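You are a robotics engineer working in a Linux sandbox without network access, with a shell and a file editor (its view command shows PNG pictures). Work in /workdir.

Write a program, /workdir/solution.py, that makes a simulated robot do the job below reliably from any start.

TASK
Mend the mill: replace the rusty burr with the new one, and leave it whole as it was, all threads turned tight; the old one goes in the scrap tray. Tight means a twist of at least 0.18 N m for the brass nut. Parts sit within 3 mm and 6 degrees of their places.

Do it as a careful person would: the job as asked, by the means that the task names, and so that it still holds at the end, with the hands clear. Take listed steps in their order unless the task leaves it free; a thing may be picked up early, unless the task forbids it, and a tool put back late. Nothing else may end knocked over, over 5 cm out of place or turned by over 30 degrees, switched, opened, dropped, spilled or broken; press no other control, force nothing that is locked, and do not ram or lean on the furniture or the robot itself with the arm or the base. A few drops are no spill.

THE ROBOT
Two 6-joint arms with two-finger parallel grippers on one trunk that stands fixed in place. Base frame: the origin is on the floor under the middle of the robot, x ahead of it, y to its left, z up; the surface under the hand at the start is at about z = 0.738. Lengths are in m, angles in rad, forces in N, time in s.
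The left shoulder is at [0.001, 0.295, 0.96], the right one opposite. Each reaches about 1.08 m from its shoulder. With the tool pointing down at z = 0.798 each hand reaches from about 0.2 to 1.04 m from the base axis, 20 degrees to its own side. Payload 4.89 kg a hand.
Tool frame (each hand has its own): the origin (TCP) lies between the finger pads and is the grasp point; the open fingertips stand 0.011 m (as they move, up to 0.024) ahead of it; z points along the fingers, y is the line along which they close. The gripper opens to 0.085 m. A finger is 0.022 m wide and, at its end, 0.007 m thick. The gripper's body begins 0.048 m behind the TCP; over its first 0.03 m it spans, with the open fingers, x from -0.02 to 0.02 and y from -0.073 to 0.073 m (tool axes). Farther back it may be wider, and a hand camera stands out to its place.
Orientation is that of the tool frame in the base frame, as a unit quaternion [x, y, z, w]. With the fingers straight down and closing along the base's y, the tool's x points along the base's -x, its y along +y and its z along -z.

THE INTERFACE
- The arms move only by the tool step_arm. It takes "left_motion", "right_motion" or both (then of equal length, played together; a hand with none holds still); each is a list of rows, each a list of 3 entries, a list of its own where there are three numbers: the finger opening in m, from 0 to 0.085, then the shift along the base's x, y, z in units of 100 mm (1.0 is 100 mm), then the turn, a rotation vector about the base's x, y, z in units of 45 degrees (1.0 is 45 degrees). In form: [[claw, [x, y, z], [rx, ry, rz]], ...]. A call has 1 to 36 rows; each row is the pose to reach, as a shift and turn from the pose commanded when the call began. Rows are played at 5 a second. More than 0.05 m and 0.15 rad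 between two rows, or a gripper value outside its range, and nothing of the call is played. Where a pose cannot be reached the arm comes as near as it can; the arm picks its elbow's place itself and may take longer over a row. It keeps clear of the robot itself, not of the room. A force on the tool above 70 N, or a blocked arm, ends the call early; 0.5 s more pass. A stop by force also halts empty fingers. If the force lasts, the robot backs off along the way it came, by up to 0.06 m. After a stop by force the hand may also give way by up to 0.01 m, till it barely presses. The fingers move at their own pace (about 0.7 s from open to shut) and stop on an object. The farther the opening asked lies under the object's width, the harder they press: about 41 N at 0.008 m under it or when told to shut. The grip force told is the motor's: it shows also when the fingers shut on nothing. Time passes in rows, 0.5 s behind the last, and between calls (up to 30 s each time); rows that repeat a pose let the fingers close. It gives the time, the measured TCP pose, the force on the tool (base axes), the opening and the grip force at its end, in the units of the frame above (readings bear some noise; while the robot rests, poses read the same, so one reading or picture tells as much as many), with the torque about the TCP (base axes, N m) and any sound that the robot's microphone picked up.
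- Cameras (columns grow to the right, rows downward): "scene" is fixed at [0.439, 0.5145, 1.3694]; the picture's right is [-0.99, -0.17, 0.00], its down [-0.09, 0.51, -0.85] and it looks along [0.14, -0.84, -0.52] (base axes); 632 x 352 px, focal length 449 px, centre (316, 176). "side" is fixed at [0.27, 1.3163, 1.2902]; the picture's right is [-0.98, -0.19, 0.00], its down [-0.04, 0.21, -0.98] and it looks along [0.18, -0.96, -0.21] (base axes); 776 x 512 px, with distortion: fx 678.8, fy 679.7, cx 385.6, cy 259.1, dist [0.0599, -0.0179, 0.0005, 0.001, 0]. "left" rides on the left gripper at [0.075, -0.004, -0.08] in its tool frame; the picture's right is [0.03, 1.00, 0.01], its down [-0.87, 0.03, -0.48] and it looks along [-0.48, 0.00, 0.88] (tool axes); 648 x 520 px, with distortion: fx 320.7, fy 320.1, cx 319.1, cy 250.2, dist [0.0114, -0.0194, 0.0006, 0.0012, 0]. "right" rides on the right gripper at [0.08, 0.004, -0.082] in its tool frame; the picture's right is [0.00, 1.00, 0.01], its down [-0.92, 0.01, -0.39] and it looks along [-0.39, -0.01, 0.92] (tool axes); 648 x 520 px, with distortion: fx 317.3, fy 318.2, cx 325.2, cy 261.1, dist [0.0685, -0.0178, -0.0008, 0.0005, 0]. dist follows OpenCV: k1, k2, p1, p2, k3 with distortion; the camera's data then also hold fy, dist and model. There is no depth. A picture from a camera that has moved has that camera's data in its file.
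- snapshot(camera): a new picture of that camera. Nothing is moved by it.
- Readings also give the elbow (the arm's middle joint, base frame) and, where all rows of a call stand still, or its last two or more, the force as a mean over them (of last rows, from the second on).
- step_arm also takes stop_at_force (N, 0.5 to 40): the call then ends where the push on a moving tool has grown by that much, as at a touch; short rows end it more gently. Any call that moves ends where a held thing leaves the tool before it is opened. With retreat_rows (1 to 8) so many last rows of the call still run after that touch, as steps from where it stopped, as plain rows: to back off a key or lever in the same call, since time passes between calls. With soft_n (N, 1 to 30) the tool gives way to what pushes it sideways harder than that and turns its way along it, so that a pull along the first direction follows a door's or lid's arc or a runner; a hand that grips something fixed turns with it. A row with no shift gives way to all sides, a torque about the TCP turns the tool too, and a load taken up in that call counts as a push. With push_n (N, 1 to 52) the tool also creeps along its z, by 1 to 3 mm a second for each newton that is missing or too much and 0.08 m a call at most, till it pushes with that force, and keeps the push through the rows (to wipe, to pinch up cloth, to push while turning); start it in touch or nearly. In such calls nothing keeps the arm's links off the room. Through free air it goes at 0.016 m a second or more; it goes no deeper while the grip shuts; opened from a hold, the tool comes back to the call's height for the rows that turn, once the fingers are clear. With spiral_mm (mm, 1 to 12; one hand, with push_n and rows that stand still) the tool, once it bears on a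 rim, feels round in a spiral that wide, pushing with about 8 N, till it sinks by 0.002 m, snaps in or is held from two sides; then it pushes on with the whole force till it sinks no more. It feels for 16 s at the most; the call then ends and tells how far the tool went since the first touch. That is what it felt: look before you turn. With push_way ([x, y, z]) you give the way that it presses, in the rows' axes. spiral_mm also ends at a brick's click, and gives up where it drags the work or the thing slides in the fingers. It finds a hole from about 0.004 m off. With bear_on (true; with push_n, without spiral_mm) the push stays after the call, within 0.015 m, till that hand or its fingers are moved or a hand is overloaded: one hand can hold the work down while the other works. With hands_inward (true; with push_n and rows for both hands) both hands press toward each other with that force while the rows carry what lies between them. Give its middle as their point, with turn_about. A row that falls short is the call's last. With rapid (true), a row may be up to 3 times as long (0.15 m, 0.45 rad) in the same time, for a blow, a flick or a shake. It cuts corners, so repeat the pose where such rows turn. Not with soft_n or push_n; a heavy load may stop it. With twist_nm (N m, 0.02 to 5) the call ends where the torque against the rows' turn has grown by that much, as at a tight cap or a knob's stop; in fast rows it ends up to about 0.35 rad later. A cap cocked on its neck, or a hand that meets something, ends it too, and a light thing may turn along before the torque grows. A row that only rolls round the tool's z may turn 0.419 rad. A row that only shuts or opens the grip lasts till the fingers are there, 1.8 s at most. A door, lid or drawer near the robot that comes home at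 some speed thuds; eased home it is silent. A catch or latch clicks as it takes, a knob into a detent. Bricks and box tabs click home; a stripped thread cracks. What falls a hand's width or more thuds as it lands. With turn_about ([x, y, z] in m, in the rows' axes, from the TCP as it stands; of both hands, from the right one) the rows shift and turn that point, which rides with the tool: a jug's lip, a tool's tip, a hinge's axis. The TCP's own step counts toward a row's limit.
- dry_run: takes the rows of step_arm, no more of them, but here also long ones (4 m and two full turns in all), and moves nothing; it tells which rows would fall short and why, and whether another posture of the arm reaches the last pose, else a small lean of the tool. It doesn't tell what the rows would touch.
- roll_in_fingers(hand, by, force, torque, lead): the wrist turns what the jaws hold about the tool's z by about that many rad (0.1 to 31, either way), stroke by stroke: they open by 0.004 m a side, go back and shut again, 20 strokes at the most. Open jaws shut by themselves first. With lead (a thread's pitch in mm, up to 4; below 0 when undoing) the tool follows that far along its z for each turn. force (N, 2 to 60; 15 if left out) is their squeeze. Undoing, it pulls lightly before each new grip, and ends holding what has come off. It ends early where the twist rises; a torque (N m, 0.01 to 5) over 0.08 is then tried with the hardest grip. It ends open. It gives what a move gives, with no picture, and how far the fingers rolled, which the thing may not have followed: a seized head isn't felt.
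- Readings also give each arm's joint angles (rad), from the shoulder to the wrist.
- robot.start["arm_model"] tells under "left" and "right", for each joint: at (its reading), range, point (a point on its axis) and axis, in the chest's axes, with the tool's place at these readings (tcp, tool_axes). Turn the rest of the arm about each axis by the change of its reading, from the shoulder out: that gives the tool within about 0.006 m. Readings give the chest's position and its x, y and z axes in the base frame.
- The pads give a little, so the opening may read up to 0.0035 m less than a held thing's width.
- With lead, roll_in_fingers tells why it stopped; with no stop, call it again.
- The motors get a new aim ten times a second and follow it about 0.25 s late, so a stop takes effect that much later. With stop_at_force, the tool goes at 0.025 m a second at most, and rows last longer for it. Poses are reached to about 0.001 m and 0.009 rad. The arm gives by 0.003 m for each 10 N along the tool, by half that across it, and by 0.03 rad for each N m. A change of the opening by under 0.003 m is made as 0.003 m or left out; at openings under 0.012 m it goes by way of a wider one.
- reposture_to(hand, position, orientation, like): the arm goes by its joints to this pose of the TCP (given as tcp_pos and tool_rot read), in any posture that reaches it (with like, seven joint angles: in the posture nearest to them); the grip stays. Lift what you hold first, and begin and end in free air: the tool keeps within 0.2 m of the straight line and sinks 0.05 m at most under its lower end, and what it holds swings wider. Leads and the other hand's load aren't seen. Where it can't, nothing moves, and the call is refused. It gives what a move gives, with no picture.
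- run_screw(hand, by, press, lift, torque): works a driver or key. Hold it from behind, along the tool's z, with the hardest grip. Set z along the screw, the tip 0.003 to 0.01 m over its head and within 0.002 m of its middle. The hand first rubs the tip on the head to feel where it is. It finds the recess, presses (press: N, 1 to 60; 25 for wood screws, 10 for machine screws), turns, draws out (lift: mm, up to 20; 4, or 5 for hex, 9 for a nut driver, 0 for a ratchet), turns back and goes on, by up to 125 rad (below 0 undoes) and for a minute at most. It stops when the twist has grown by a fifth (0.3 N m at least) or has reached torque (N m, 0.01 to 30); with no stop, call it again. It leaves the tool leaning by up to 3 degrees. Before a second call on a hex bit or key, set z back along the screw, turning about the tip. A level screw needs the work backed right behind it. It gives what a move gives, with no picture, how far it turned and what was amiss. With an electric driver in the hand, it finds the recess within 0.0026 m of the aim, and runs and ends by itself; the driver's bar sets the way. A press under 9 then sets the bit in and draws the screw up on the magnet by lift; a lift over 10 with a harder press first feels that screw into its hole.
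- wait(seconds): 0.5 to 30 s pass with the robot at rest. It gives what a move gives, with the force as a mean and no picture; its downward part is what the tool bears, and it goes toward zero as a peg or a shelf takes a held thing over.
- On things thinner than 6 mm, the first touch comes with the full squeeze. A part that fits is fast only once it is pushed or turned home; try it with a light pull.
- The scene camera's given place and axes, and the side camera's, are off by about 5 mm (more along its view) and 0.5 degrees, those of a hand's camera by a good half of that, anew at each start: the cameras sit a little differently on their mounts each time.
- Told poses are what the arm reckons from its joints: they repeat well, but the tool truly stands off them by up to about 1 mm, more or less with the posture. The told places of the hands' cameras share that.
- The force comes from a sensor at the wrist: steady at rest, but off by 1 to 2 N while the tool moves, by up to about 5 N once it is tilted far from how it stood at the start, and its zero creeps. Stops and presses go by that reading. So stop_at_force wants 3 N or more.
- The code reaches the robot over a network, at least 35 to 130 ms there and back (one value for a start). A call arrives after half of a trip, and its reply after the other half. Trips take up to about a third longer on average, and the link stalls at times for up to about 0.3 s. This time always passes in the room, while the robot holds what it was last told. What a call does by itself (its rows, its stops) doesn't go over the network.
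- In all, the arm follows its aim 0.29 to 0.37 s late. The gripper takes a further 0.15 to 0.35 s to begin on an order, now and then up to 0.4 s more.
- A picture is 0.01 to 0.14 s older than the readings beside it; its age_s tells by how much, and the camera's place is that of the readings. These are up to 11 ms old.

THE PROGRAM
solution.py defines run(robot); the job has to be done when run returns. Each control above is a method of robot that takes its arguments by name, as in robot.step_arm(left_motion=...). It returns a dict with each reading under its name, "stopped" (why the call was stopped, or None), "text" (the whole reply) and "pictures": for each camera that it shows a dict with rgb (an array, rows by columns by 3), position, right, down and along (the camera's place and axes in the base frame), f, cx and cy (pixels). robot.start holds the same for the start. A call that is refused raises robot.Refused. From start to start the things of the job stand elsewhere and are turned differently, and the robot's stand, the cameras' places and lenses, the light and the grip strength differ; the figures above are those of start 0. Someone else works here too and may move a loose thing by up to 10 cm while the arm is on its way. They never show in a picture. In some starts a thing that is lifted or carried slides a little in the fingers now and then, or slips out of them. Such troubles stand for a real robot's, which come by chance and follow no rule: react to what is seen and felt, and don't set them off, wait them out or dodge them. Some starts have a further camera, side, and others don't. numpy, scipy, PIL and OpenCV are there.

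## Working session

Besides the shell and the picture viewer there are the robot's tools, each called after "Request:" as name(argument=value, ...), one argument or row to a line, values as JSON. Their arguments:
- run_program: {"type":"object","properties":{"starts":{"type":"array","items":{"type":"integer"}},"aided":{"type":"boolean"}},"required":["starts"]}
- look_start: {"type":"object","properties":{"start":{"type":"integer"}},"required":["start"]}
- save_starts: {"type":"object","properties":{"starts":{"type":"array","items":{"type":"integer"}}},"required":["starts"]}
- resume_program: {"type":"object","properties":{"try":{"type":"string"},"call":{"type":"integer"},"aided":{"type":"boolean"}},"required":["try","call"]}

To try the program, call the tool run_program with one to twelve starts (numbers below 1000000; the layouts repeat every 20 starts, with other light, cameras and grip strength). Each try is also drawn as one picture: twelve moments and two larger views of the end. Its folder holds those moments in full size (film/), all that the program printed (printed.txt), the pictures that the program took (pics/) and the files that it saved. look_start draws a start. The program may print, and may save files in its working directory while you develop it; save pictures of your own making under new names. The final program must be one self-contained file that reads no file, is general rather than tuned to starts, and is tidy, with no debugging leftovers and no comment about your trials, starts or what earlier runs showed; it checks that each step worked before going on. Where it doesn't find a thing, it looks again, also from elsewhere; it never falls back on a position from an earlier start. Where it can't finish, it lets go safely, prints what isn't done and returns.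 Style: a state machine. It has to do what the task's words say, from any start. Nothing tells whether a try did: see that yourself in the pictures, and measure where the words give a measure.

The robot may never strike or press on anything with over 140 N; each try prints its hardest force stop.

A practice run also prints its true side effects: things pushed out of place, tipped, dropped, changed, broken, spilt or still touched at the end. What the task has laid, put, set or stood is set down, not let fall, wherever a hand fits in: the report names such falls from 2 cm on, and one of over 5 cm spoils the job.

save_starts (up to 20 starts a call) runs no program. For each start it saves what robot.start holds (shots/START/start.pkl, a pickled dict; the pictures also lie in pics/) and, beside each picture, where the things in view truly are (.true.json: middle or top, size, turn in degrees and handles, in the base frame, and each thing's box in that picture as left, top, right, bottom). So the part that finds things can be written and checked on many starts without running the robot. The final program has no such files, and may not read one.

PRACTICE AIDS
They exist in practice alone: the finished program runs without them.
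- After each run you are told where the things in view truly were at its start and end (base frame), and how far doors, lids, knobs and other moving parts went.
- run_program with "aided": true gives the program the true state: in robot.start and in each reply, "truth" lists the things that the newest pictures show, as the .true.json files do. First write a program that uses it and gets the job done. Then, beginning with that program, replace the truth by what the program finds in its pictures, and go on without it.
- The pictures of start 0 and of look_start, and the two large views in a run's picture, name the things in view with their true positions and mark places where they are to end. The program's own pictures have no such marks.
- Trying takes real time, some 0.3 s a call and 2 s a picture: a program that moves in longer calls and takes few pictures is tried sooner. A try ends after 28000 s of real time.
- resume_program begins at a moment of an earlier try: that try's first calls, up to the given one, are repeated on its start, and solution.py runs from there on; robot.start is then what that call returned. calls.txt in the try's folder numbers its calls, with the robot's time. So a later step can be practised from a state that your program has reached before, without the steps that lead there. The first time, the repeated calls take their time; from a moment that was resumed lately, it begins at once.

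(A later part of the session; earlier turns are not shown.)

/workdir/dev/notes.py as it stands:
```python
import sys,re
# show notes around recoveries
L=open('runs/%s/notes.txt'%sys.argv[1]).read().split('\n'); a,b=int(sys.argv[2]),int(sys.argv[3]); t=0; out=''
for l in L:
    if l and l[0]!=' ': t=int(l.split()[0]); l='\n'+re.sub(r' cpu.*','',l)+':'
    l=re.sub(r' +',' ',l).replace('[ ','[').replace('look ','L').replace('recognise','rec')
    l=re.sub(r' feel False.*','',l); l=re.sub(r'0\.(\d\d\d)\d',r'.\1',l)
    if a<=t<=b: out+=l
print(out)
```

```bash
cd /workdir && sed -n 268,482p src/g_job.py
```

```text
                view = self.look_from(at(spot - (0.02, 0, 0), ROUGH_TABLE + 0.36), 0)
                bowl = Body(HOPPER, at(spot, ROUGH_TABLE + BOX_HEIGHT * MM), spin(0))
                bowl = search([view], [replace(bowl, unit=size * MM) for size in (0.92, 0.96, 1, 1.04, 1.08)], sideways(0.03, MM))
                cranks = [replace(bowl, shape=CRANK, pos=bowl.world(HANDLE.seat * UP), rot=spin(turn))
                          for turn in np.radians(range(0, 360, 2))]
                crank = search([view], cranks, sideways(MM, MM))
                bowl = replace(bowl, rot=crank.rot)
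                if score([view], bowl, [crank]) > 0.2 and score([view], crank) > 0.15:
                    self.mill = replace(bowl, shape=BOX)
                    return self.measure_mill
        raise Trouble("it is not to be seen")

    def measure_mill(self):
        """Fit the mill and the camera's mount to pictures from all round, and feel for its height."""
        def build(numbers):
            x, y, z, yaw, unit, slack, sag, play = numbers
            self.mill = Body(BOX, np.array([x, y, z]), spin(yaw), unit)
            crank = self.seat(HANDLE).moved(turn=self.mill.rot.apply([0, sag, play]))
            return [self.seat(BOWL), crank, self.seat(CAP).moved(slack * UP), self.mill]

        def heighten(by):
            numbers[2] += by
            hand.mount[:3] += by * views[0].axes @ UP
            return build(numbers)

        hand, views = self.right, []
        numbers = np.r_[self.mill.pos, self.mill.yaw, self.mill.unit, 0, 0, 0]
        for round_of_views in (((60, -50, 240, 0), (-100, -50, 240, 0)), ((0, 0, 155, -2.1), (0, 0, 155, 0), (0, 0, 155, 2.1))):
            for *place, turn in round_of_views:
                views.append(self.look_from(self.mill.world(place), hand.middle_yaw(self.mill.pos) + turn))
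            numbers = adjust(views, build, numbers, [0.02, 0.02, 0.02, 0.1, 0.05 * MM, 2 * MM, 0.05, 0.05])
            bodies = heighten(-hand.mount[:3] @ views[0].axes @ UP)  # pictures cannot tell the camera's height
            if min(score(views, body, bodies) for body in bodies[:3]) < SEEN:
                self.mill = None
                raise Trouble("the pictures of it do not agree")
        top = bodies[2].world(NUT_HEIGHT * UP) + TIP * UP
        hand.fly(top + 0.02 * UP, hand.middle_yaw(top), claw=0.0)
        if not hand.feel(top - 0.015 * UP, force=5, step=MM):
            raise Trouble("the fingers did not meet the nut")
        self.where = dict(zip(WORN[1:], heighten(hand.pos[2] - top[2])))
        self.where[RUSTY] = self.seat(RUSTY)
        return self.map_table

    def map_table(self):
        """Find the bare parts of the table, the tray and the new burr."""
        self.map = TableMap(self.mill, self.table)
        views = list(self.overviews())
        self.tray = self.see_tray(views, self.mill.pos)
        if not self.tray:
            raise Trouble("the scrap tray is not to be seen")
        self.map.outline([self.mill.pos, self.tray.pos])
        self.part, standing = NEW, NEW.lies[0]
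        sightings = self.sightings(standing, views, at(self.mill.pos, self.table), 0.5)
        agreement, burr = best_of(self.match_lie(standing, views, spot) for _, spot in sightings[:6])
        if agreement < SEEN:
            return self.find_part
        self.where[NEW] = burr
        return self.choose

    # ------------------------------------------------------------ states: choosing and fetching

    def choose(self):
        """Take the mill apart down to the rusty burr, scrap that, put strays right, and build the mill up again."""
        if self.due_off in self.stack:
            self.part = self.stack[-1]
            return self.unscrew if self.part is CAP else self.pick
        self.due_off = None
        loose = self.loose_parts()
        for self.part in loose:
            if self.part not in self.where:
                return self.find_part
        if not loose:
            self.part = CAP
            return self.inspect if self.tight else self.screw
        self.part = next((part for part in loose if self.on_mill(self.where[part].middle)), loose[0])
        return self.pick

    def use(self, hand):
        """Change hands; a camera is fitted to the mill before its first use."""
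        if hand is not self.hand:
            self.go_home()
            self.hand = hand
        if not hand.mount.any():
            views = [self.look_from(self.mill.world([0, 0, 190]), hand.middle_yaw(self.mill.pos) + turn) for turn in (-1, 1)]
            adjust(views, lambda _: [self.mill] + [self.where[part] for part in self.stack], [], [])

    def hands_for(self, point):
        return [hand for hand in (self.right, self.left) if hand.reaches(at(point, self.cruise(self.part) + 0.01))]

    def use_hand_for(self, point):
        if not self.hands_for(point):
            raise Trouble("it is out of reach")
        self.use(self.hands_for(point)[0])

    def proper_grips(self, body):
        """The grips by which a standing part goes onto the shaft, or a toppled one is stood up."""
        part = self.part
        if body.tilt < TOPPLED:
            return [Grip(self.grip_point(body), body.yaw + turn, 0, part.neck * body.unit) for turn in part.grip_turns]
        tips = body.world(part.waist * UP)
        tips[2] = max(tips[2] - 8 * MM, body.bottom + 5 * MM)
        yaws = [bearing(-body.axis)] if body.tilt < 2.9 else ANY_TURN
        return [Grip(tips - attitude(yaw, LEAN_IN).apply(TIP * UP), yaw, LEAN_IN, part.girth * body.unit) for yaw in yaws]

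    def rough_grips(self, body):
        """Grips across the part's middle from any side and at any lean, good enough to get it out of a tight place."""
        def section(yaw):
            between = around[abs(around @ heading(yaw)) < 11 * MM]
            return between @ heading(yaw + np.pi / 2), between[:, 2]

        grips, around = [], body.hull - body.middle
        for yaw in self.proper_grips(body)[0].yaw + np.array(ANY_TURN):
            across, heights = section(yaw)
            if np.ptp(across) < 0.05:
                skew = max(np.ptp(across) - np.ptp(section(yaw + turn)[0]) for turn in (-0.3, 0, 0.3))
                foot = body.middle + heading(yaw + np.pi / 2) * (across.min() + across.max()) / 2 + heights.min() * UP
                for pitch in (0, -0.25, 0.25, -0.45, 0.45):
                    tips = foot + (1.5 + 11 * abs(np.sin(pitch))) * MM * UP
                    grips.append(Grip(tips - attitude(yaw, pitch).apply(TIP * UP), yaw, pitch, np.ptp(across), skew))
        return grips

    def best_grip(self, body, grips, margin):
        """The grip with most room for the hand, if possible one that the wrist can bring onto the mill, and that room."""
        hand, best = self.hand, (-np.inf, None, -np.inf)
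        for grip in grips:
            grip = grip._replace(yaw=hand.wound(grip.yaw, grip.tcp))
            tcp, yaw, pitch, width, skew = grip
            here = abs(yaw - hand.middle_yaw(tcp))
            there = abs(self.fitting_yaw(yaw - body.yaw, self.mill.pos) - hand.middle_yaw(self.mill.pos))
            room = min(self.clearance(tcp, yaw, pitch, width + margin), 0.03)
            misses = sum(apart(tcp, old.tcp) < 5 * MM and abs(yaw - old.yaw) < 0.3 for old in self.missed)
            room -= misses * (abs(room) / 2 + 2 * MM)
            merit = min(room, 0.005 + room / 4) - 0.3 * MM * here - 0.01 * (there > hand.SWING) - 0.02 * abs(pitch) - 3 * skew
            wrist = at(backed(tcp, yaw, pitch, self.cruise() + hand.TOOL_LENGTH), self.cruise())
            if max(here, abs(yaw - hand.middle_yaw(wrist))) < hand.RANGE and hand.reaches(wrist) and merit > best[0]:
                best = merit, grip, room
        return best[1:]

    def grip_point(self, body):
        return body.world(self.part.grip * UP) + TIP * UP

    def straddle(self, grip, margin):
        """Come down around the part, looking on the way whether it is still there."""
        hand, part = self.hand, self.part
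        body, (tcp, yaw, pitch, width, _) = self.where[part], grip
        self.travel(backed(tcp, yaw, pitch, self.cruise()), yaw, pitch, claw=width + margin)
        for height, radius in ((0.05, 0.012), (0.025, 0.003)) if part not in self.stack else ():
            if hand.feel(backed(tcp, yaw, pitch, tcp[2] + height), force=10, step=0.005):
                raise Trouble("the hand met something")
            seen = self.recognise(hand.look(), body, radius, np.linspace(-0.4, 0.4, 9))
            if not seen:
                raise Trouble("it is no longer where it was")
            if part.grip_turns == ANY_TURN and not body.on_side:
                tcp = tcp + seen.pos - body.pos
            else:
                tcp, yaw = seen.world(body.local(tcp)), yaw + (seen.rot * body.rot.inv()).as_rotvec()[2]
            body = self.where[part] = seen
            hand.fly(backed(tcp, yaw, pitch, hand.aim[2]), yaw)
        if hand.feel(tcp, force=10, step=0.004):
            if hand.pos[2] > tcp[2] + 2.5 * MM:
                raise Trouble("the fingers met something")
            hand.move(hand.pos + MM * UP)
        if part not in self.stack and not self.recognise(hand.look(), body, 0.002):
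            raise Trouble("it is not between the fingers")

    def take(self, grip, margin, slack):
        self.missed.append(grip)
        self.straddle(grip, margin)
        self.hand.grip(grip.width, slack)
        self.note_hold(self.where[self.part])
        self.missed.clear()

    def pick(self):
        """Take the part for whatever comes next with it."""
        part, body = self.part, self.where[self.part]
        self.use_hand_for(body.pos)
        hand = self.hand
        grip, room = self.best_grip(body, self.proper_grips(body), 0.018)
        if room < MM and part not in self.stack:
            return self.pick_out
        self.take(grip, 0.018, 2.5 * MM)
        if body.tilt > TOPPLED:
            return self.turn_up
        turned = self.fitting_yaw(hand.yaw - self.held().yaw, self.mill.pos) - hand.middle_yaw(self.mill.pos)
        fitting = self.is_next(part) and abs(turned) < hand.SWING
        if part in self.stack:
            self.draw_off()
        if hand is self.left:
            return self.park
        return self.scrap if part is RUSTY else self.fit if fitting else self.park

    def pick_out(self):
        """Take a hemmed-in part by any grip; if there is none, move its neighbour away first."""
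        body = self.where[self.part]
        grip, room = self.best_grip(body, self.rough_grips(body), 0.01)
        gaps = {part: apart(other.hull, body.middle).min() for part, other in self.where.items()
                if part in self.loose_parts() and part is not self.part}
        if room < 0 and min(gaps.values(), default=1) < 0.05:
            self.part = min(gaps, key=gaps.get)
            return self.pick
        if not grip:
            raise Trouble("there is no room for the fingers")
        self.take(grip, 0.01, 9 * MM)
        return self.move_out

    def catch(self):
        """Go ahead of a part that is moving over the table, and take it as it comes by."""
        hand, (seen_at, velocity) = self.hand, self.drift
        for lead in range(18, 60, 6):
            body = self.where[self.part].moved(lead * velocity)
            grip, room = self.best_grip(body, self.rough_grips(body), 0.024)
            if room > MM and self.map.read(self.map.top, body.pos):
                tcp, yaw, pitch, width, _ = grip
                self.travel(backed(tcp, yaw, pitch, self.cruise()), yaw, pitch, claw=width + 0.024)
                if hand.feel(backed(tcp, yaw, pitch, tcp[2] + 0.03), force=10, step=0.005):
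```

```bash
cd /workdir && cat src/c_view.py src/d_find.py src/e_parts.py
```

```text
# ---------------------------------------------------------------- pictures

Outline = namedtuple("Outline", "points pixels normals")
Match = namedtuple("Match", "view points pixels normals weights")


class View:
    """A picture with its camera. mount is the camera's correction (shift, turn) in its own axes."""

    def __init__(self, picture, mount=(0.0,) * 6, screens=(), time=0.0):
        self.picture, self.mount, self.screens, self.time = picture, mount, list(screens), time
        self.axes = np.array([picture["right"], picture["down"], picture["along"]])
        rgb = np.asarray(picture["rgb"], np.float32)
        light = rgb.min(-1)
        low, high = np.percentile(light, [65, 92])
        self.colour = cv2.GaussianBlur(rgb / np.median(rgb[(light >= low) & (light <= high)], 0), (0, 0), 0.7)

    @property
    def eye(self):
        return self.picture["position"] + np.array(self.mount[:3]) @ self.axes

    def project(self, points):
        camera = self.picture
        seen = (points - self.eye) @ self.axes.T @ Rot.from_rotvec(self.mount[3:]).as_matrix()
        x, y = np.moveaxis(seen[..., :2] / np.maximum(seen[..., 2:], MM), -1, 0).clip(-2, 2)
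        k1, k2, p1, p2, k3 = camera.get("dist", (0,) * 5)
        r = np.minimum(x * x + y * y, 2.5)
        radial = 1 + r * (k1 + r * (k2 + r * k3))
        u = x * radial + 2 * p1 * x * y + p2 * (r + 2 * x * x)
        v = y * radial + 2 * p2 * x * y + p1 * (r + 2 * y * y)
        return np.stack([u * camera["f"] + camera["cx"], v * camera.get("fy", camera["f"]) + camera["cy"]], -1)

    def framed(self, pixels):
        return ((pixels > 3) & (pixels < np.array(self.colour.shape[1::-1]) - 4)).all(-1)

    def unscreened(self, points, bodies):
        """Which points have a free line of sight past the bodies and the fingers."""
        sight = self.eye - points
        sight /= np.linalg.norm(sight, axis=-1, keepdims=True)
        hits = [body.blocks(points, sight, np.r_[0.8:60:1.2, 60:260:4] * MM) for body in bodies]
        hits += [body.blocks(self.eye - 0.15 * sight, sight, np.arange(0, 0.1, 0.005)) for body in self.screens]
        return ~np.any(hits, 0)

    def shows(self, point, bodies):
        return self.framed(self.project(point)) and self.unscreened(point[None], bodies)[0]

    def outline(self, body, others=(), most=10000):
        """The edges of a body that this picture should show."""
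        edges = body.shape.edges(body.local(self.eye))
        points, tangents = (column[::len(column) // most + 1] for column in edges)
        pixels = self.project(body.world(points))
        along = self.project(body.world(points + 0.1 * tangents)) - pixels
        normals = along[:, ::-1] * (1, -1) / (np.linalg.norm(along, axis=1, keepdims=True) + 1e-9)
        shown = self.framed(pixels) & self.unscreened(body.world(points), [body, *others])
        return Outline(points[shown], pixels[shown], normals[shown])

    @cached_property
    def grain(self):
        """Edge directions as doubled angles, of length 1 at clear edges and 0 in plain areas."""
        du, dv = (cv2.Sobel(self.colour, -1, *order, scale=1 / 8) for order in ((1, 0), (0, 1)))
        doubled = np.stack([(du * du - dv * dv).mean(-1), (2 * du * dv).mean(-1)], -1)
        energy = (du * du + dv * dv).mean(-1)
        return doubled / (0.6 * energy + 0.4 * cv2.dilate(energy, np.ones((5, 5))) + 0.015 ** 2)[..., None]

    def agreement(self, pixels, normals):
        """How well the picture's edges run as an outline's do, from -1 to 1, for each row of pixels."""
        doubled = np.stack([normals[:, 0] ** 2 - normals[:, 1] ** 2, 2 * normals.prod(1)], -1)
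        return (sample(self.grain, pixels) * doubled).sum(-1).mean(-1)

    def match(self, body, others=(), reach=2.0):
        """Pair each point of the outline with the picture's edge next to it."""
        points, pixels, normals = self.outline(body, others)
        offsets = np.arange(-2 * reach - 1, 2 * reach + 1.1, 0.25)
        profile = sample(self.colour, pixels[:, None] + offsets[:, None] * normals[:, None], cv2.INTER_CUBIC)
        slope = np.linalg.norm(profile[:, 4:] - profile[:, :-4], axis=-1)
        peaks = (slope[:, 1:-1] > slope[:, :-2]) & (slope[:, 1:-1] >= slope[:, 2:])
        slope, offsets = slope[:, 1:-1] * peaks, offsets[3:-3]
        best = (slope * np.exp(-0.5 * (offsets / reach) ** 2)).argmax(1)
        strength = slope[np.arange(len(best)), best]
        return Match(self, points, pixels + offsets[best, None] * normals, normals, strength / np.hypot(strength, 0.12))


def sample(image, pixels, how=cv2.INTER_LINEAR):
    if not pixels.size:
        return np.zeros(pixels.shape[:-1] + image.shape[2:])
    return cv2.remap(image, pixels.astype(np.float32), None, how)


def misfit(match, body):
    """Weighted distances in pixels between a body's edges and the edges paired with them."""
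    gaps = match.view.project(body.world(match.points)) - match.pixels
    return (gaps * match.normals).sum(1) * match.weights


def solve(residuals, start):
    return least_squares(residuals, start, loss="cauchy", f_scale=0.4, x_scale="jac", max_nfev=25).x


def score(views, body, others=()):
    """The mean agreement of the pictures with a body. The edges of a toppled burr or nut are faint and count more."""
    outlines = [(view, view.outline(body, others)) for view in views]
    total = sum(view.agreement(seen.pixels[None], seen.normals)[0] * len(seen.points)
                for view, seen in outlines if len(seen.points))
    faint = (body.shape is BURR and body.on_side) or (body.shape is NUT and body.tilt > 1.2)
    return (1.4 if faint else 1) * total / max(sum(len(seen.points) for _, seen in outlines), 40)


def sideways(radius, step=0.6 * MM):
    line = np.arange(-round(radius / step), round(radius / step) + 1) * step
    return np.array([(x, y, 0) for x in line for y in line])


def search(views, guesses, shifts, others=()):
    """Try each guess at each shift and return the body that agrees best with the pictures."""
    best, best_total = guesses[0], -1
    for body in guesses:
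        totals, count = np.zeros(len(shifts)), 0
        for view in views:
            points, _, normals = view.outline(body, others, 300)
            if len(points):
                totals += view.agreement(view.project(body.world(points) + shifts[:, None]), normals) * len(points)
                count += len(points)
        totals /= max(count, 40)
        if totals.max() > best_total:
            best, best_total = body.moved(shifts[totals.argmax()]), totals.max()
    return best


SLIDE, SLIDE_AND_SPIN, UPRIGHT, ANY_WAY = np.eye(6)[:2], np.eye(6)[[0, 1, 5]], np.eye(6)[[0, 1, 2, 5]], np.eye(6)


def refine(views, body, freedoms=SLIDE_AND_SPIN, others=(), reaches=(2.5, 1.5, 1.0)):
    """Fit a body to the pictures' edges. Each freedom is a row of (shift, turn) along which it may move."""
    for reach in reaches:
        matches = [view.match(body, others, reach) for view in views]

        def residuals(amounts):
            moved = body.moved(*np.split(amounts @ freedoms, 2))
            return np.concatenate([misfit(match, moved) for match in matches] + [amounts])

        body = body.moved(*np.split(solve(residuals, np.zeros(len(freedoms))) @ freedoms, 2))
    return body


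def adjust(views, build, guess, spread):
    """Fit the numbers from which build makes its bodies together with the mount that the views share."""
    mount, bodies = views[0].mount, build(guess)

    def matches(view, bodies, reach):
        return [(i, view.match(body, bodies[:i] + bodies[i + 1:], reach)) for i, body in enumerate(bodies)]

    def residuals(numbers):
        mount[:] = numbers[-6:]
        bodies = build(numbers[:-6])
        return np.concatenate([misfit(match, bodies[i]) for i, match in pairs] + [0.1 * (numbers - prior) / spreads] * 25)

    pairs = []
    for view in views:
        shift = search([view], bodies[:1], sideways(0.02, MM), bodies[1:]).pos - bodies[0].pos
        pairs += matches(view, [body.moved(shift) for body in bodies], 2.5)
    prior, spreads = np.r_[guess, np.zeros(6)], np.r_[spread, [3 * MM] * 3, [0.005] * 3]
    numbers = solve(residuals, np.r_[guess, mount])
    for reach in (2.0, 1.4, 1.0):
        mount[:] = numbers[-6:]
        pairs = [pair for view in views for pair in matches(view, build(numbers[:-6]), reach)]
        numbers = solve(residuals, numbers)
    mount[:] = numbers[-6:]
    return numbers[:-6]


# ---------------------------------------------------------------- colours and maps


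def ramp(value, low, high):
    return np.clip((value - low) / (high - low), 0, 1)


def brass(r, g, b):
    return ramp((g - b) / (r + 0.08), 0.15, 0.27) * (r > g)


def brown(r, g, b):
    return ramp((r - g) / (r + 0.08), 0.08, 0.2) * (1 - ramp((g - b) / (r + 0.08), 0.22, 0.34))


def blue(r, g, b):
    return ramp((b - r) / (b + 0.08), 0.12, 0.22) * (b > g)


def dark(r, g, b):
    return ramp(-np.log(np.maximum(r, b) + 0.05), -0.2, 1.3)


def steel(r, g, b):
    """Colourless and glittering."""
    light = (r + g + b) / 3
    colourless = ndimage.minimum_filter(np.ptp([r, g, b], axis=0) < 0.25 * light + 0.03, 3)
    return ramp(ndimage.grey_closing(light, 5) - ndimage.grey_opening(light, 5), 0.03, 0.12) * colourless


def bare(r, g, b):
    """The table top: light, colourless and smooth."""
    light = (r + g + b) / 3
    smooth = ndimage.gaussian_gradient_magnitude(light, 1.2) < 0.018
    return smooth & (light > 0.45) & (np.ptp([r, g, b], axis=0) < 0.2 * light)


class Grid:
    """Square cells over a patch of the table."""

    def __init__(self, centre, half, cell):
        line = np.arange(-half, half, cell)
        self.cell = cell
        self.points = at(centre, 0) + np.stack(np.broadcast_arrays(line[:, None], line, 0), -1)

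    def paint(self, view, tone, z):
        """A picture's tone laid out on the level plane at z, and the cells that the picture covers."""
        pixels = view.project(self.points + z * UP)
        return sample(tone(*cv2.split(view.colour)).astype(np.float32), pixels), view.framed(pixels)

    def room(self, free):
        """Each cell's distance from the nearest one that is not free."""
        return ndimage.distance_transform_edt(free) * self.cell

    def cells(self, points):
        return np.round((points - self.points[0, 0]) / self.cell).astype(np.int32).clip(0, len(self.points) - 1)

    def read(self, layer, points):
        cells = self.cells(points)
        return layer[cells[..., 0], cells[..., 1]]

    def under(self, points):
        """The cells under a cloud of points."""
        outline = cv2.convexHull(self.cells(points)[:, 1::-1].copy())
        return cv2.fillConvexPoly(np.zeros(self.points.shape[:2], np.uint8), outline, 1) > 0


class TableMap(Grid):
    """What the pictures have shown of the table so far."""

    SLOPE, HEIGHT = 4, 0.28  # foreign things are taken to rise so steeply and so high

    def __init__(self, mill, z):
        super().__init__(mill.pos, 0.8, 4 * MM)
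        self.z, self.front = z, 0.0
        self.across, self.depth, _ = np.moveaxis(mill.local(self.points) * mill.unit, -1, 0)
        self.seen = self.bare = self.taken = self.top = np.zeros(self.points.shape[:2], bool)
        self.to_edge = self.to_foreign = np.ones(self.top.shape)
        self.clutter = np.zeros((0, 3))

    def add(self, view):
        """Take in the wide stretches of bare table that a picture shows."""
        layer, covered = self.paint(view, bare, self.z)
        patches, _ = ndimage.label(self.room(self.room((layer > 0.99) & covered) < 0.02) < 0.02)
        self.seen = self.seen | (patches > 0) & (np.bincount(patches.ravel())[patches] * self.cell ** 2 > 0.04)
        patches, _ = ndimage.label(self.seen)
        self.bare = self.seen & (patches == np.bincount(patches[self.seen], minlength=1).argmax())
        self.front = self.depth[self.bare & (abs(self.across) < 0.1)].min(initial=0)
        self.bare &= self.depth > self.front - 0.01

    def outline(self, places):
        """The top is what is bare or under the job's things at these places; all else behind its front edge is foreign."""
        self.taken = self.taken | np.any([apart(self.points, place) < 0.115 for place in places], 0)
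        self.top = self.bare | self.taken
        self.top |= self.room(self.room(~self.top) < 0.05) > 0.05
        foreign = ~self.top & (self.depth > self.front + 0.05)
        self.to_edge, self.to_foreign = self.room(self.top | foreign), self.room(~foreign)
        heights = self.z + np.minimum(self.SLOPE * self.room(foreign), self.HEIGHT)
        near = foreign & (self.room(~self.top) < 0.25)
        self.clutter = (self.points + heights[..., None] * UP)[::4, ::4][near[::4, ::4]]


def spots(views, tone, z, radius, centre, half):
    """How clearly and where at height z the pictures show round patches of a tone, the clearest first."""
    grid = Grid(centre, half, max(radius / 5, 1.6 * MM))
    size = radius / grid.cell
    ring = np.round(1.6 * size * heading(np.arange(12) * np.pi / 6)[:, :2]).astype(int)
    total, covering = 0, 1
    for view in views:
        layer, covered = grid.paint(view, tone, z)
        layer = cv2.GaussianBlur(layer, (0, 0), 0.25 * size)
        around = np.sort([np.roll(layer, step, (0, 1)) for step in ring], 0)[-3]
        total += np.sqrt((cv2.GaussianBlur(layer, (0, 0), 0.35 * size) - around - 0.03).clip(0, 1)) * covered
        covering += covered
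    clear = cv2.GaussianBlur(total / covering, (0, 0), 0.3 * size)
    peaks = (clear == ndimage.maximum_filter(clear, int(3 * size))) & (clear > 0.02)
    return sorted(zip(clear[peaks], grid.points[peaks] + z * UP), key=lambda spot: -spot[0])


# ---------------------------------------------------------------- parts

# A way of lying: the turns to try for it, and the patch by which it is spotted (tone, place on the part, radius).
Lie = namedtuple("Lie", "rots tone mark radius")


def lie(patch, count, period=360, **tilt):
    """tilt gives the turns in degrees, about one axis after the other, that tip the part over."""
    tipped = Rot.from_euler("".join(tilt) or "z", [list(tilt.values()) or [0]], degrees=True)[0]
    return Lie([spin(turn) * tipped for turn in np.radians(wrap(np.arange(count) * period / count, period))], *patch)


@dataclass(frozen=True, eq=False)
class Part:
    """Lengths are in mm, and heights count from the part's foot."""

    name: str
    shape: Shape
    seat: float        # height of its foot over the mill's plate
    period: float      # it looks the same after a turn by this angle
    grip: float        # height of the fingertips when it is taken standing
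    neck: float        # its width there
    grip_turns: tuple  # yaws of the tool against the part
    waist: float       # height of the fingers' middle when it is taken lying
    girth: float       # its width there
    lies: list         # standing comes first


ANY_TURN = tuple(np.arange(24) * np.pi / 12)
BORE, GLITTER, RUST = (dark, (0, 0, 36), 5), (steel, (0, 0, 14), 17), (brown, (0, 0, 14), 18)
FUNNEL, KNOB, KNURL = (brass, (0, 0, 42), 45), (brown, (85.3, 0, 25), 12), (brass, (0, 0, 11), 13)
NEW = Part("new burr", BURR, 0, np.pi / 3, 25.5, 18.7, ANY_TURN, 9, 37,
           [lie(BORE, 4, 60), lie(GLITTER, 36, y=107.5), lie(GLITTER, 1, y=180)])
RUSTY = replace(NEW, name="rusty burr", lies=[Lie(rots, *RUST) for rots, *_ in NEW.lies])
BOWL = Part("hopper", HOPPER, 0, np.pi, 48, 20.7, (0, np.pi), 71, 20.7,
            [lie(FUNNEL, 36, 180), lie(FUNNEL, 72, y=67.5)])
HANDLE = Part("crank", CRANK, 66.6, 2 * np.pi, 5.8, 20.7, (np.pi / 2, -np.pi / 2), 18.5, 20.7,
              [lie(KNOB, 120), lie(KNOB, 120, x=80, y=2.3), lie(KNOB, 120, x=-80, y=2.3)])
CAP = Part("brass nut", NUT, 79.8, 0.01, 3.5, 24.6, ANY_TURN, 13, 24.6,
           [lie(KNURL, 1), lie(KNURL, 24, y=90), lie(KNURL, 24, y=46), lie(KNURL, 1, y=180)])
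WORN, MENDED = [RUSTY, BOWL, HANDLE, CAP], [NEW, BOWL, HANDLE, CAP]
```

```bash
cd /workdir && python3 dev/notes.py 025_start136 480 760 | cut -c1-260 | head -70; cat dev/ex.py dev/u13.py dev/common.py
```

```text
490 FIT crank: HEARD thud 496.2 STOP 496.2 [.568 -.206 .960] stopped in row 17 (right hand): the held thing left the tool; the commanded pose is now the measured one
496 RECOVER crank:
498 FIND_PART crank: L39 on_shaft None [0.17] L40 L41 L42 L43 examine [.533 -.408 .752] yaw 161.7 tilt 80.0 [0.23, 0.17, 0.24, 0.25] L44 L45 L46 examine [.611 -.165 .824] yaw -102.1 tilt 80.0 [0.11, 0.05, 0.12, 0.13] L47 L48 L49 L50 examine [.500 -.155 .824] y
import sys; sys.path.insert(0,'dev')
from util import *
use(); exec(open('dev/common.py').read())
# args: run:k[:half] ... crop around the current part with its believed pose
ims=[]
for a in sys.argv[1:]:
    run,k,*h=a.split(':'); J,L=restore(run.replace('_','_start'),int(k)); v=lv(L[int(k)]); b=J.where.get(J.part)
    t=(L[int(k)].get('truth') or {}).get({'crank':'iron crank'}.get(J.part.name,J.part.name))
    if h==['0'] or (b is None and not t): ims.append(label(cv2.resize(v.picture['rgb'],(300,241),interpolation=cv2.INTER_AREA),a)); continue
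    ims.append(label(overlay(v,[b] if b else [],b.middle if b else t['centre'],float(h[0]) if h else 0.05,300,J.surroundings()),a))
tile(ims,min(5,len(ims)),'v/u1.png')
import sys,time; sys.path.insert(0,'dev')
from util import *
use(); exec(open('dev/common.py').read())
ims=[]; run=sys.argv[1].replace('_','_start'); k=int(sys.argv[2])
J,L=restore(run,k); V=[lv(L[i]) for i in (k-2,k-1,k)]; place=at(L[k]['pos'],J.table)
F=[J.match_lie(lie,V,s) for lie in J.part.lies for _,s in J.sightings(lie,V,place,0.1)[:1]]
print([(round(float(f.agreement),2),round(np.degrees(f.body.tilt)),round(np.degrees(bearing(f.body.axis)))) for f in F],L[k]['pos'])
b=best_of(F).body; tile([overlay(v,[b],b.middle,float(sys.argv[3]),250,J.surroundings()) for v in V],3,'v/u1.png')
def mkview(l,mount=None):
    return View(load(l['file']),np.zeros(6) if mount is None else mount,[Body(Shape(boxes=finger_boxes(l["w"])),l['pos'],Rot.from_quat(l['rot']))],l['t'])
SH={'hopper':HOPPER,'brass nut':NUT,'iron crank':CRANK,'new burr':BURR,'rusty burr':BURR}
def tbody(T,name,s):
    t=T[name]; p=at(t['centre'],t['foot_top_z'][0]); yaw=np.radians(t['yaw'])
    if name=='iron crank': p=p-heading(yaw)*0.0432*s
    return Body(SH[name],p,spin(yaw),MM*s)
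def tscale(L): return L[0]['truth']['iron crank']['size'][0]/0.1072
PARTS={p.name:p for p in WORN+[NEW]}
def unpk(t,shape): return None if t is None else Body(shape,t[0],Rot.from_quat(t[1]),t[2])
def restore(run,k):
    L=runlog(run); l=L[k]
    class R: start=start(0)
    J=Job(R); d=l['job']; J.mill=unpk(d['mill'],BOX); t=d['tray']; J.tray=None if t is None else unpk(t[0],tray_walls(*t[1])) if isinstance(t,tuple) else Body(tray_walls(0.11,0.15),t,spin(0)); J.stack=[PARTS[n] for n in d['stack']]; J.where={PARTS[n]:unpk(b,PARTS[n].shape) for n,b in d['where'].items()}
    J.part=PARTS.get(d['part']); J.hold=J.part and unpk(d['hold'],J.part.shape); J.scrapped=d['scrapped']
    J.hand=getattr(J,l['side']); h=J.hand; h.pos=l['pos']; h.rot=Rot.from_quat(l['rot']); h.width=l['w']; h.mount=l['mount']; h.take_as_commanded(h.pos,h.rot)
    if run<'025':
        J.map=TableMap(J.mill,J.table); J.map.seen=J.map.bare=np.pad(pickle.load(open(f'runs/{run}/maps.pkl','rb'))[0],50)
    else:
        c,*m=pickle.load(open(f'runs/{run}/maps.pkl','rb')); J.map=TableMap(J.mill,J.table); J.map.seen,J.map.bare,J.map.taken=m
    J.map.front=J.map.depth[J.map.bare&(abs(J.map.across)<0.1)].min(initial=0)
    if J.tray: J.map.outline([J.mill.pos,J.tray.pos])
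    return J,L
def lv(l): return mkview(l,l['mount'])
```

```bash
cd /workdir && python3 dev/notes.py 025_start136 480 2400 | cut -c1-900 | head -30; python3 dev/ex.py 025_136:39:0 025_136:40:0 025_136:41:0 025_136:42:0 025_136:43:0 025_136:47:0 025_136:48:0 025_136:51:0 && echo ok
```

```text
490 FIT crank: HEARD thud 496.2 STOP 496.2 [.568 -.206 .960] stopped in row 17 (right hand): the held thing left the tool; the commanded pose is now the measured one
496 RECOVER crank:
498 FIND_PART crank: L39 on_shaft None [0.17] L40 L41 L42 L43 examine [.533 -.408 .752] yaw 161.7 tilt 80.0 [0.23, 0.17, 0.24, 0.25] L44 L45 L46 examine [.611 -.165 .824] yaw -102.1 tilt 80.0 [0.11, 0.05, 0.12, 0.13] L47 L48 L49 L50 examine [.500 -.155 .824] yaw -6.9 tilt 80.0 [0.08, 0.07, 0.1, 0.1] L51 L52 L53 examine [.634 -.268 .824] yaw 167.5 tilt 80.0 [0.15, 0.11, 0.16, 0.14] L54 L55 L56 L57 examine [.686 -.365 .750] yaw -125.8 tilt 90.4 [0.09, 0.12, 0.09, 0.17] L58 L59 L60 examine [.602 -0.26 .824] yaw -5.2 tilt 80.0 [0.08, 0.13, 0.1, 0.08] L61 L62 L63 L64 L65 examine [.483 -.597 .742] yaw 48.1 tilt 0.0 [0.06, 0.07] L66 L67 L68 examine [.650 -0.373 .752] yaw 41.3 tilt 80.0 [0.1, 0.09, 0.12, 0.11] L69 L70 L71 L72 examine [.529 -.137 0.815 ] yaw -103.2 tilt 0.0 [0.13, 0.09, 0.1, 0.12] L73 L74 L75 examine [.370 .000 .741] yaw 77.3 tilt 4.7 [0.16, 0.11, 0.12, 0.2] L76 L77 L78 L79 exami
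808 PICK hopper: grip [.568 -.206 .885] yaw 76 pitch 0.00 w 20.3 room 6.3  width .020
827 PARK hopper: HEARD thud 833.2 STOP 833.2 [0.612 .077 .853] stopped in row 8 (right hand): the held thing left the tool; the commanded pose is now the measured one
833 RECOVER hopper:
837 FIND_PART hopper: L80 L81 L82 L83 examine [.621 .092 .765] yaw 58.2 tilt 67.5 [0.07, 0.39, 0.41]
856 FIND_PART crank: L84 L85 L86 L87 examine [.494 -.243 0.815 ] yaw -11.9 tilt 0.0 [0.12, 0.08, 0.06, 0.13] L88 L89 L90 L91 examine [.533 -.408 .752] yaw 161.5 tilt 80.0 [0.19, 0.16, 0.23, 0.23] L92 L93 L94 examine [.485 -.240 0.815 ] yaw -11.6 tilt 0.0 [0.09, 0.09, 0.08, 0.11] L95 L96 L97 L98 examine [.505 -0.246 0.815 ] yaw 75.9 tilt 0.0 [0.15, 0.11, 0.04, 0.17] L99 L100 L101 examine [.513 -.228 .824] yaw -11.5 tilt 80.0 [0.04, 0.11, 0.03, 0.12] L102 L103 L104 L105 examine [.597 -.251 .824] yaw 158.6 tilt 80.0 [0.08, 0.03, 0.09, 0.09] L106 L107 L108 examine [.331 -.153 .742] yaw 76.9 tilt 0.0 [0.25, 0.14, 0.15, 0.13] L109 L110 L111 L112 examine [.621 -.274 0.815 ] yaw 166.0 tilt 0.0 [0.12, 0.11, 0.07, 0.12] L113 L114 L115 examine None None L116 L117 L118 L119 examine [.485 -.240 0.815 ] yaw -11.7 tilt 0.0 [0.1, 0.05, 0.08, 0.11] L120 L121 L122 examine [.783 -.349 .752] yaw -137.7 tilt
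1210 FIND_PART crank: L124 L125 L126 L127 examine [.533 -.408 .752] yaw 161.4 tilt 80.0 [0.21, 0.16, 0.22, 0.23] L128 L129 L130 examine [.492 -.242 0.815 ] yaw -11.6 tilt 0.0 [0.11, 0.06, 0.05, 0.11] L131 L132 L133 L134 examine [.532 -.334 .824] yaw 0.2 tilt 80.0 [0.09, 0.11, 0.08, 0.12] L135 L136 L137 examine [.612 -.168 .824] yaw -105.3 tilt 80.0 [0.06, 0.07, 0.1, 0.1] L138 L139 L140 L141 examine [.608 -.156 .824] yaw -90.3 tilt 80.0 [0.08, 0.05, 0.08, 0.08] L142 L143 L144 examine None None L145 L146 L147 L148 examine [.530 -.146 0.815 ] yaw -12.0 tilt 0.0 [0.15, 0.1, 0.08, 0.15] L149 L150 L151 examine [.758 -0.352 .742] yaw -9.1 tilt 0.0 [0.2, 0.12, 0.16, 0.21] L152 L153 L154 L155 examine [.681 -.391 .752] yaw 47.0 tilt 80.0 [0.11, 0.1, 0.14, 0.09] L156 L157 L158 examine [.498 -.224 .824] yaw -12.8 tilt 80.0 [0.04, 0.1, 0.06, 0.1] L159 L160 L161 L162 L163 examine [.347 -.082 .742] yaw
1566 FIND_PART crank: L167 L168 L169 L170 examine [.533 -.408 .752] yaw 161.4 tilt 80.0 [0.19, 0.16, 0.22, 0.22] L171 L172 L173 examine [.532 -.334 .824] yaw -0.2 tilt 80.0 [0.08, 0.11, 0.07, 0.11] L174 L175 L176 L177 examine [0.481 -.239 0.815 ] yaw -11.8 tilt 0.0 [0.09, 0.05, 0.08, 0.08] L178 L179 L180 examine [.488 -.241 0.815 ] yaw -11.2 tilt 0.0 [0.12, 0.03, 0.03, 0.12] L181 L182 L183 L184 examine [0.669 -.374 .752] yaw 60.0 tilt 80.0 [0.06, 0.1, 0.15, 0.19] L185 L186 L187 examine [.613 -.170 .824] yaw -107.2 tilt 80.0 [0.09, 0.05, 0.1, 0.09] L188 L189 L190 L191 examine [.530 -0.145 0.815 ] yaw -12.6 tilt 0.0 [0.15, 0.07, 0.08, 0.15] L192 L193 L194 L195 examine [.483 -.597 .742] yaw 48.1 tilt 0.0 [0.06, 0.07] L196 L197 L198 examine [.650 -.373 .752] yaw 41.9 tilt 80.0 [0.08, 0.1, 0.12, 0.11] L199 L200 L201 L202 examine [.607 -.261 0.815 ] yaw 77.8 tilt 0.0 [0.11, 0.08, 0.08, 0.12] L
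1947 FIND_PART crank: L213 L214 L215 L216 examine [.533 -.408 .752] yaw 161.7 tilt 80.0 [0.19, 0.15, 0.22, 0.22] L217 L218 L219 examine [.352 -.064 .742] yaw 77.2 tilt 0.0 [0.27, 0.17] L220 L221 L222 L223 examine [.490 -.241 0.815 ] yaw -11.9 tilt 0.0 [0.11, 0.08, 0.05, 0.12] L224 L225 L226 examine [.566 -.269 0.815 ] yaw 120.1 tilt 0.0 [0.06, 0.05, 0.06, 0.07] L227 L228 L229 L230 examine [.505 -.246 0.815 ] yaw 75.8 tilt 0.0 [0.15, 0.12, 0.04, 0.17] L231 L232 L233 examine [.514 -.225 .824] yaw -11.8 tilt 80.0 [0.05, 0.11, 0.03, 0.11] L234 L235 L236 L237 examine [.597 -.250 .824] yaw 158.4 tilt 80.0 [0.05, 0.03, 0.08, 0.08] L238 L239 L240 examine [.331 -.153 .742] yaw 76.9 tilt 0.0 [0.26, 0.15, 0.16, 0.14] L241 L242 L243 L244 examine [.547 -.147 .824] yaw -102.0 tilt 80.0 [0.11, 0.11, 0.08, 0.12] L245 L246 L247 examine None None L248 L249 L250 L251 examine [.529 -.333 .824] yaw -18.1 til
2335 GIVE_UP crank:
ok
```

```bash
cd /workdir && python3 dev/u13.py 025_136 43 0.09
```

```text
[(0.23, 0, 0), (0.17, 80, 3), (0.24, 80, 162)] [ 0.538 -0.324  0.906]
```

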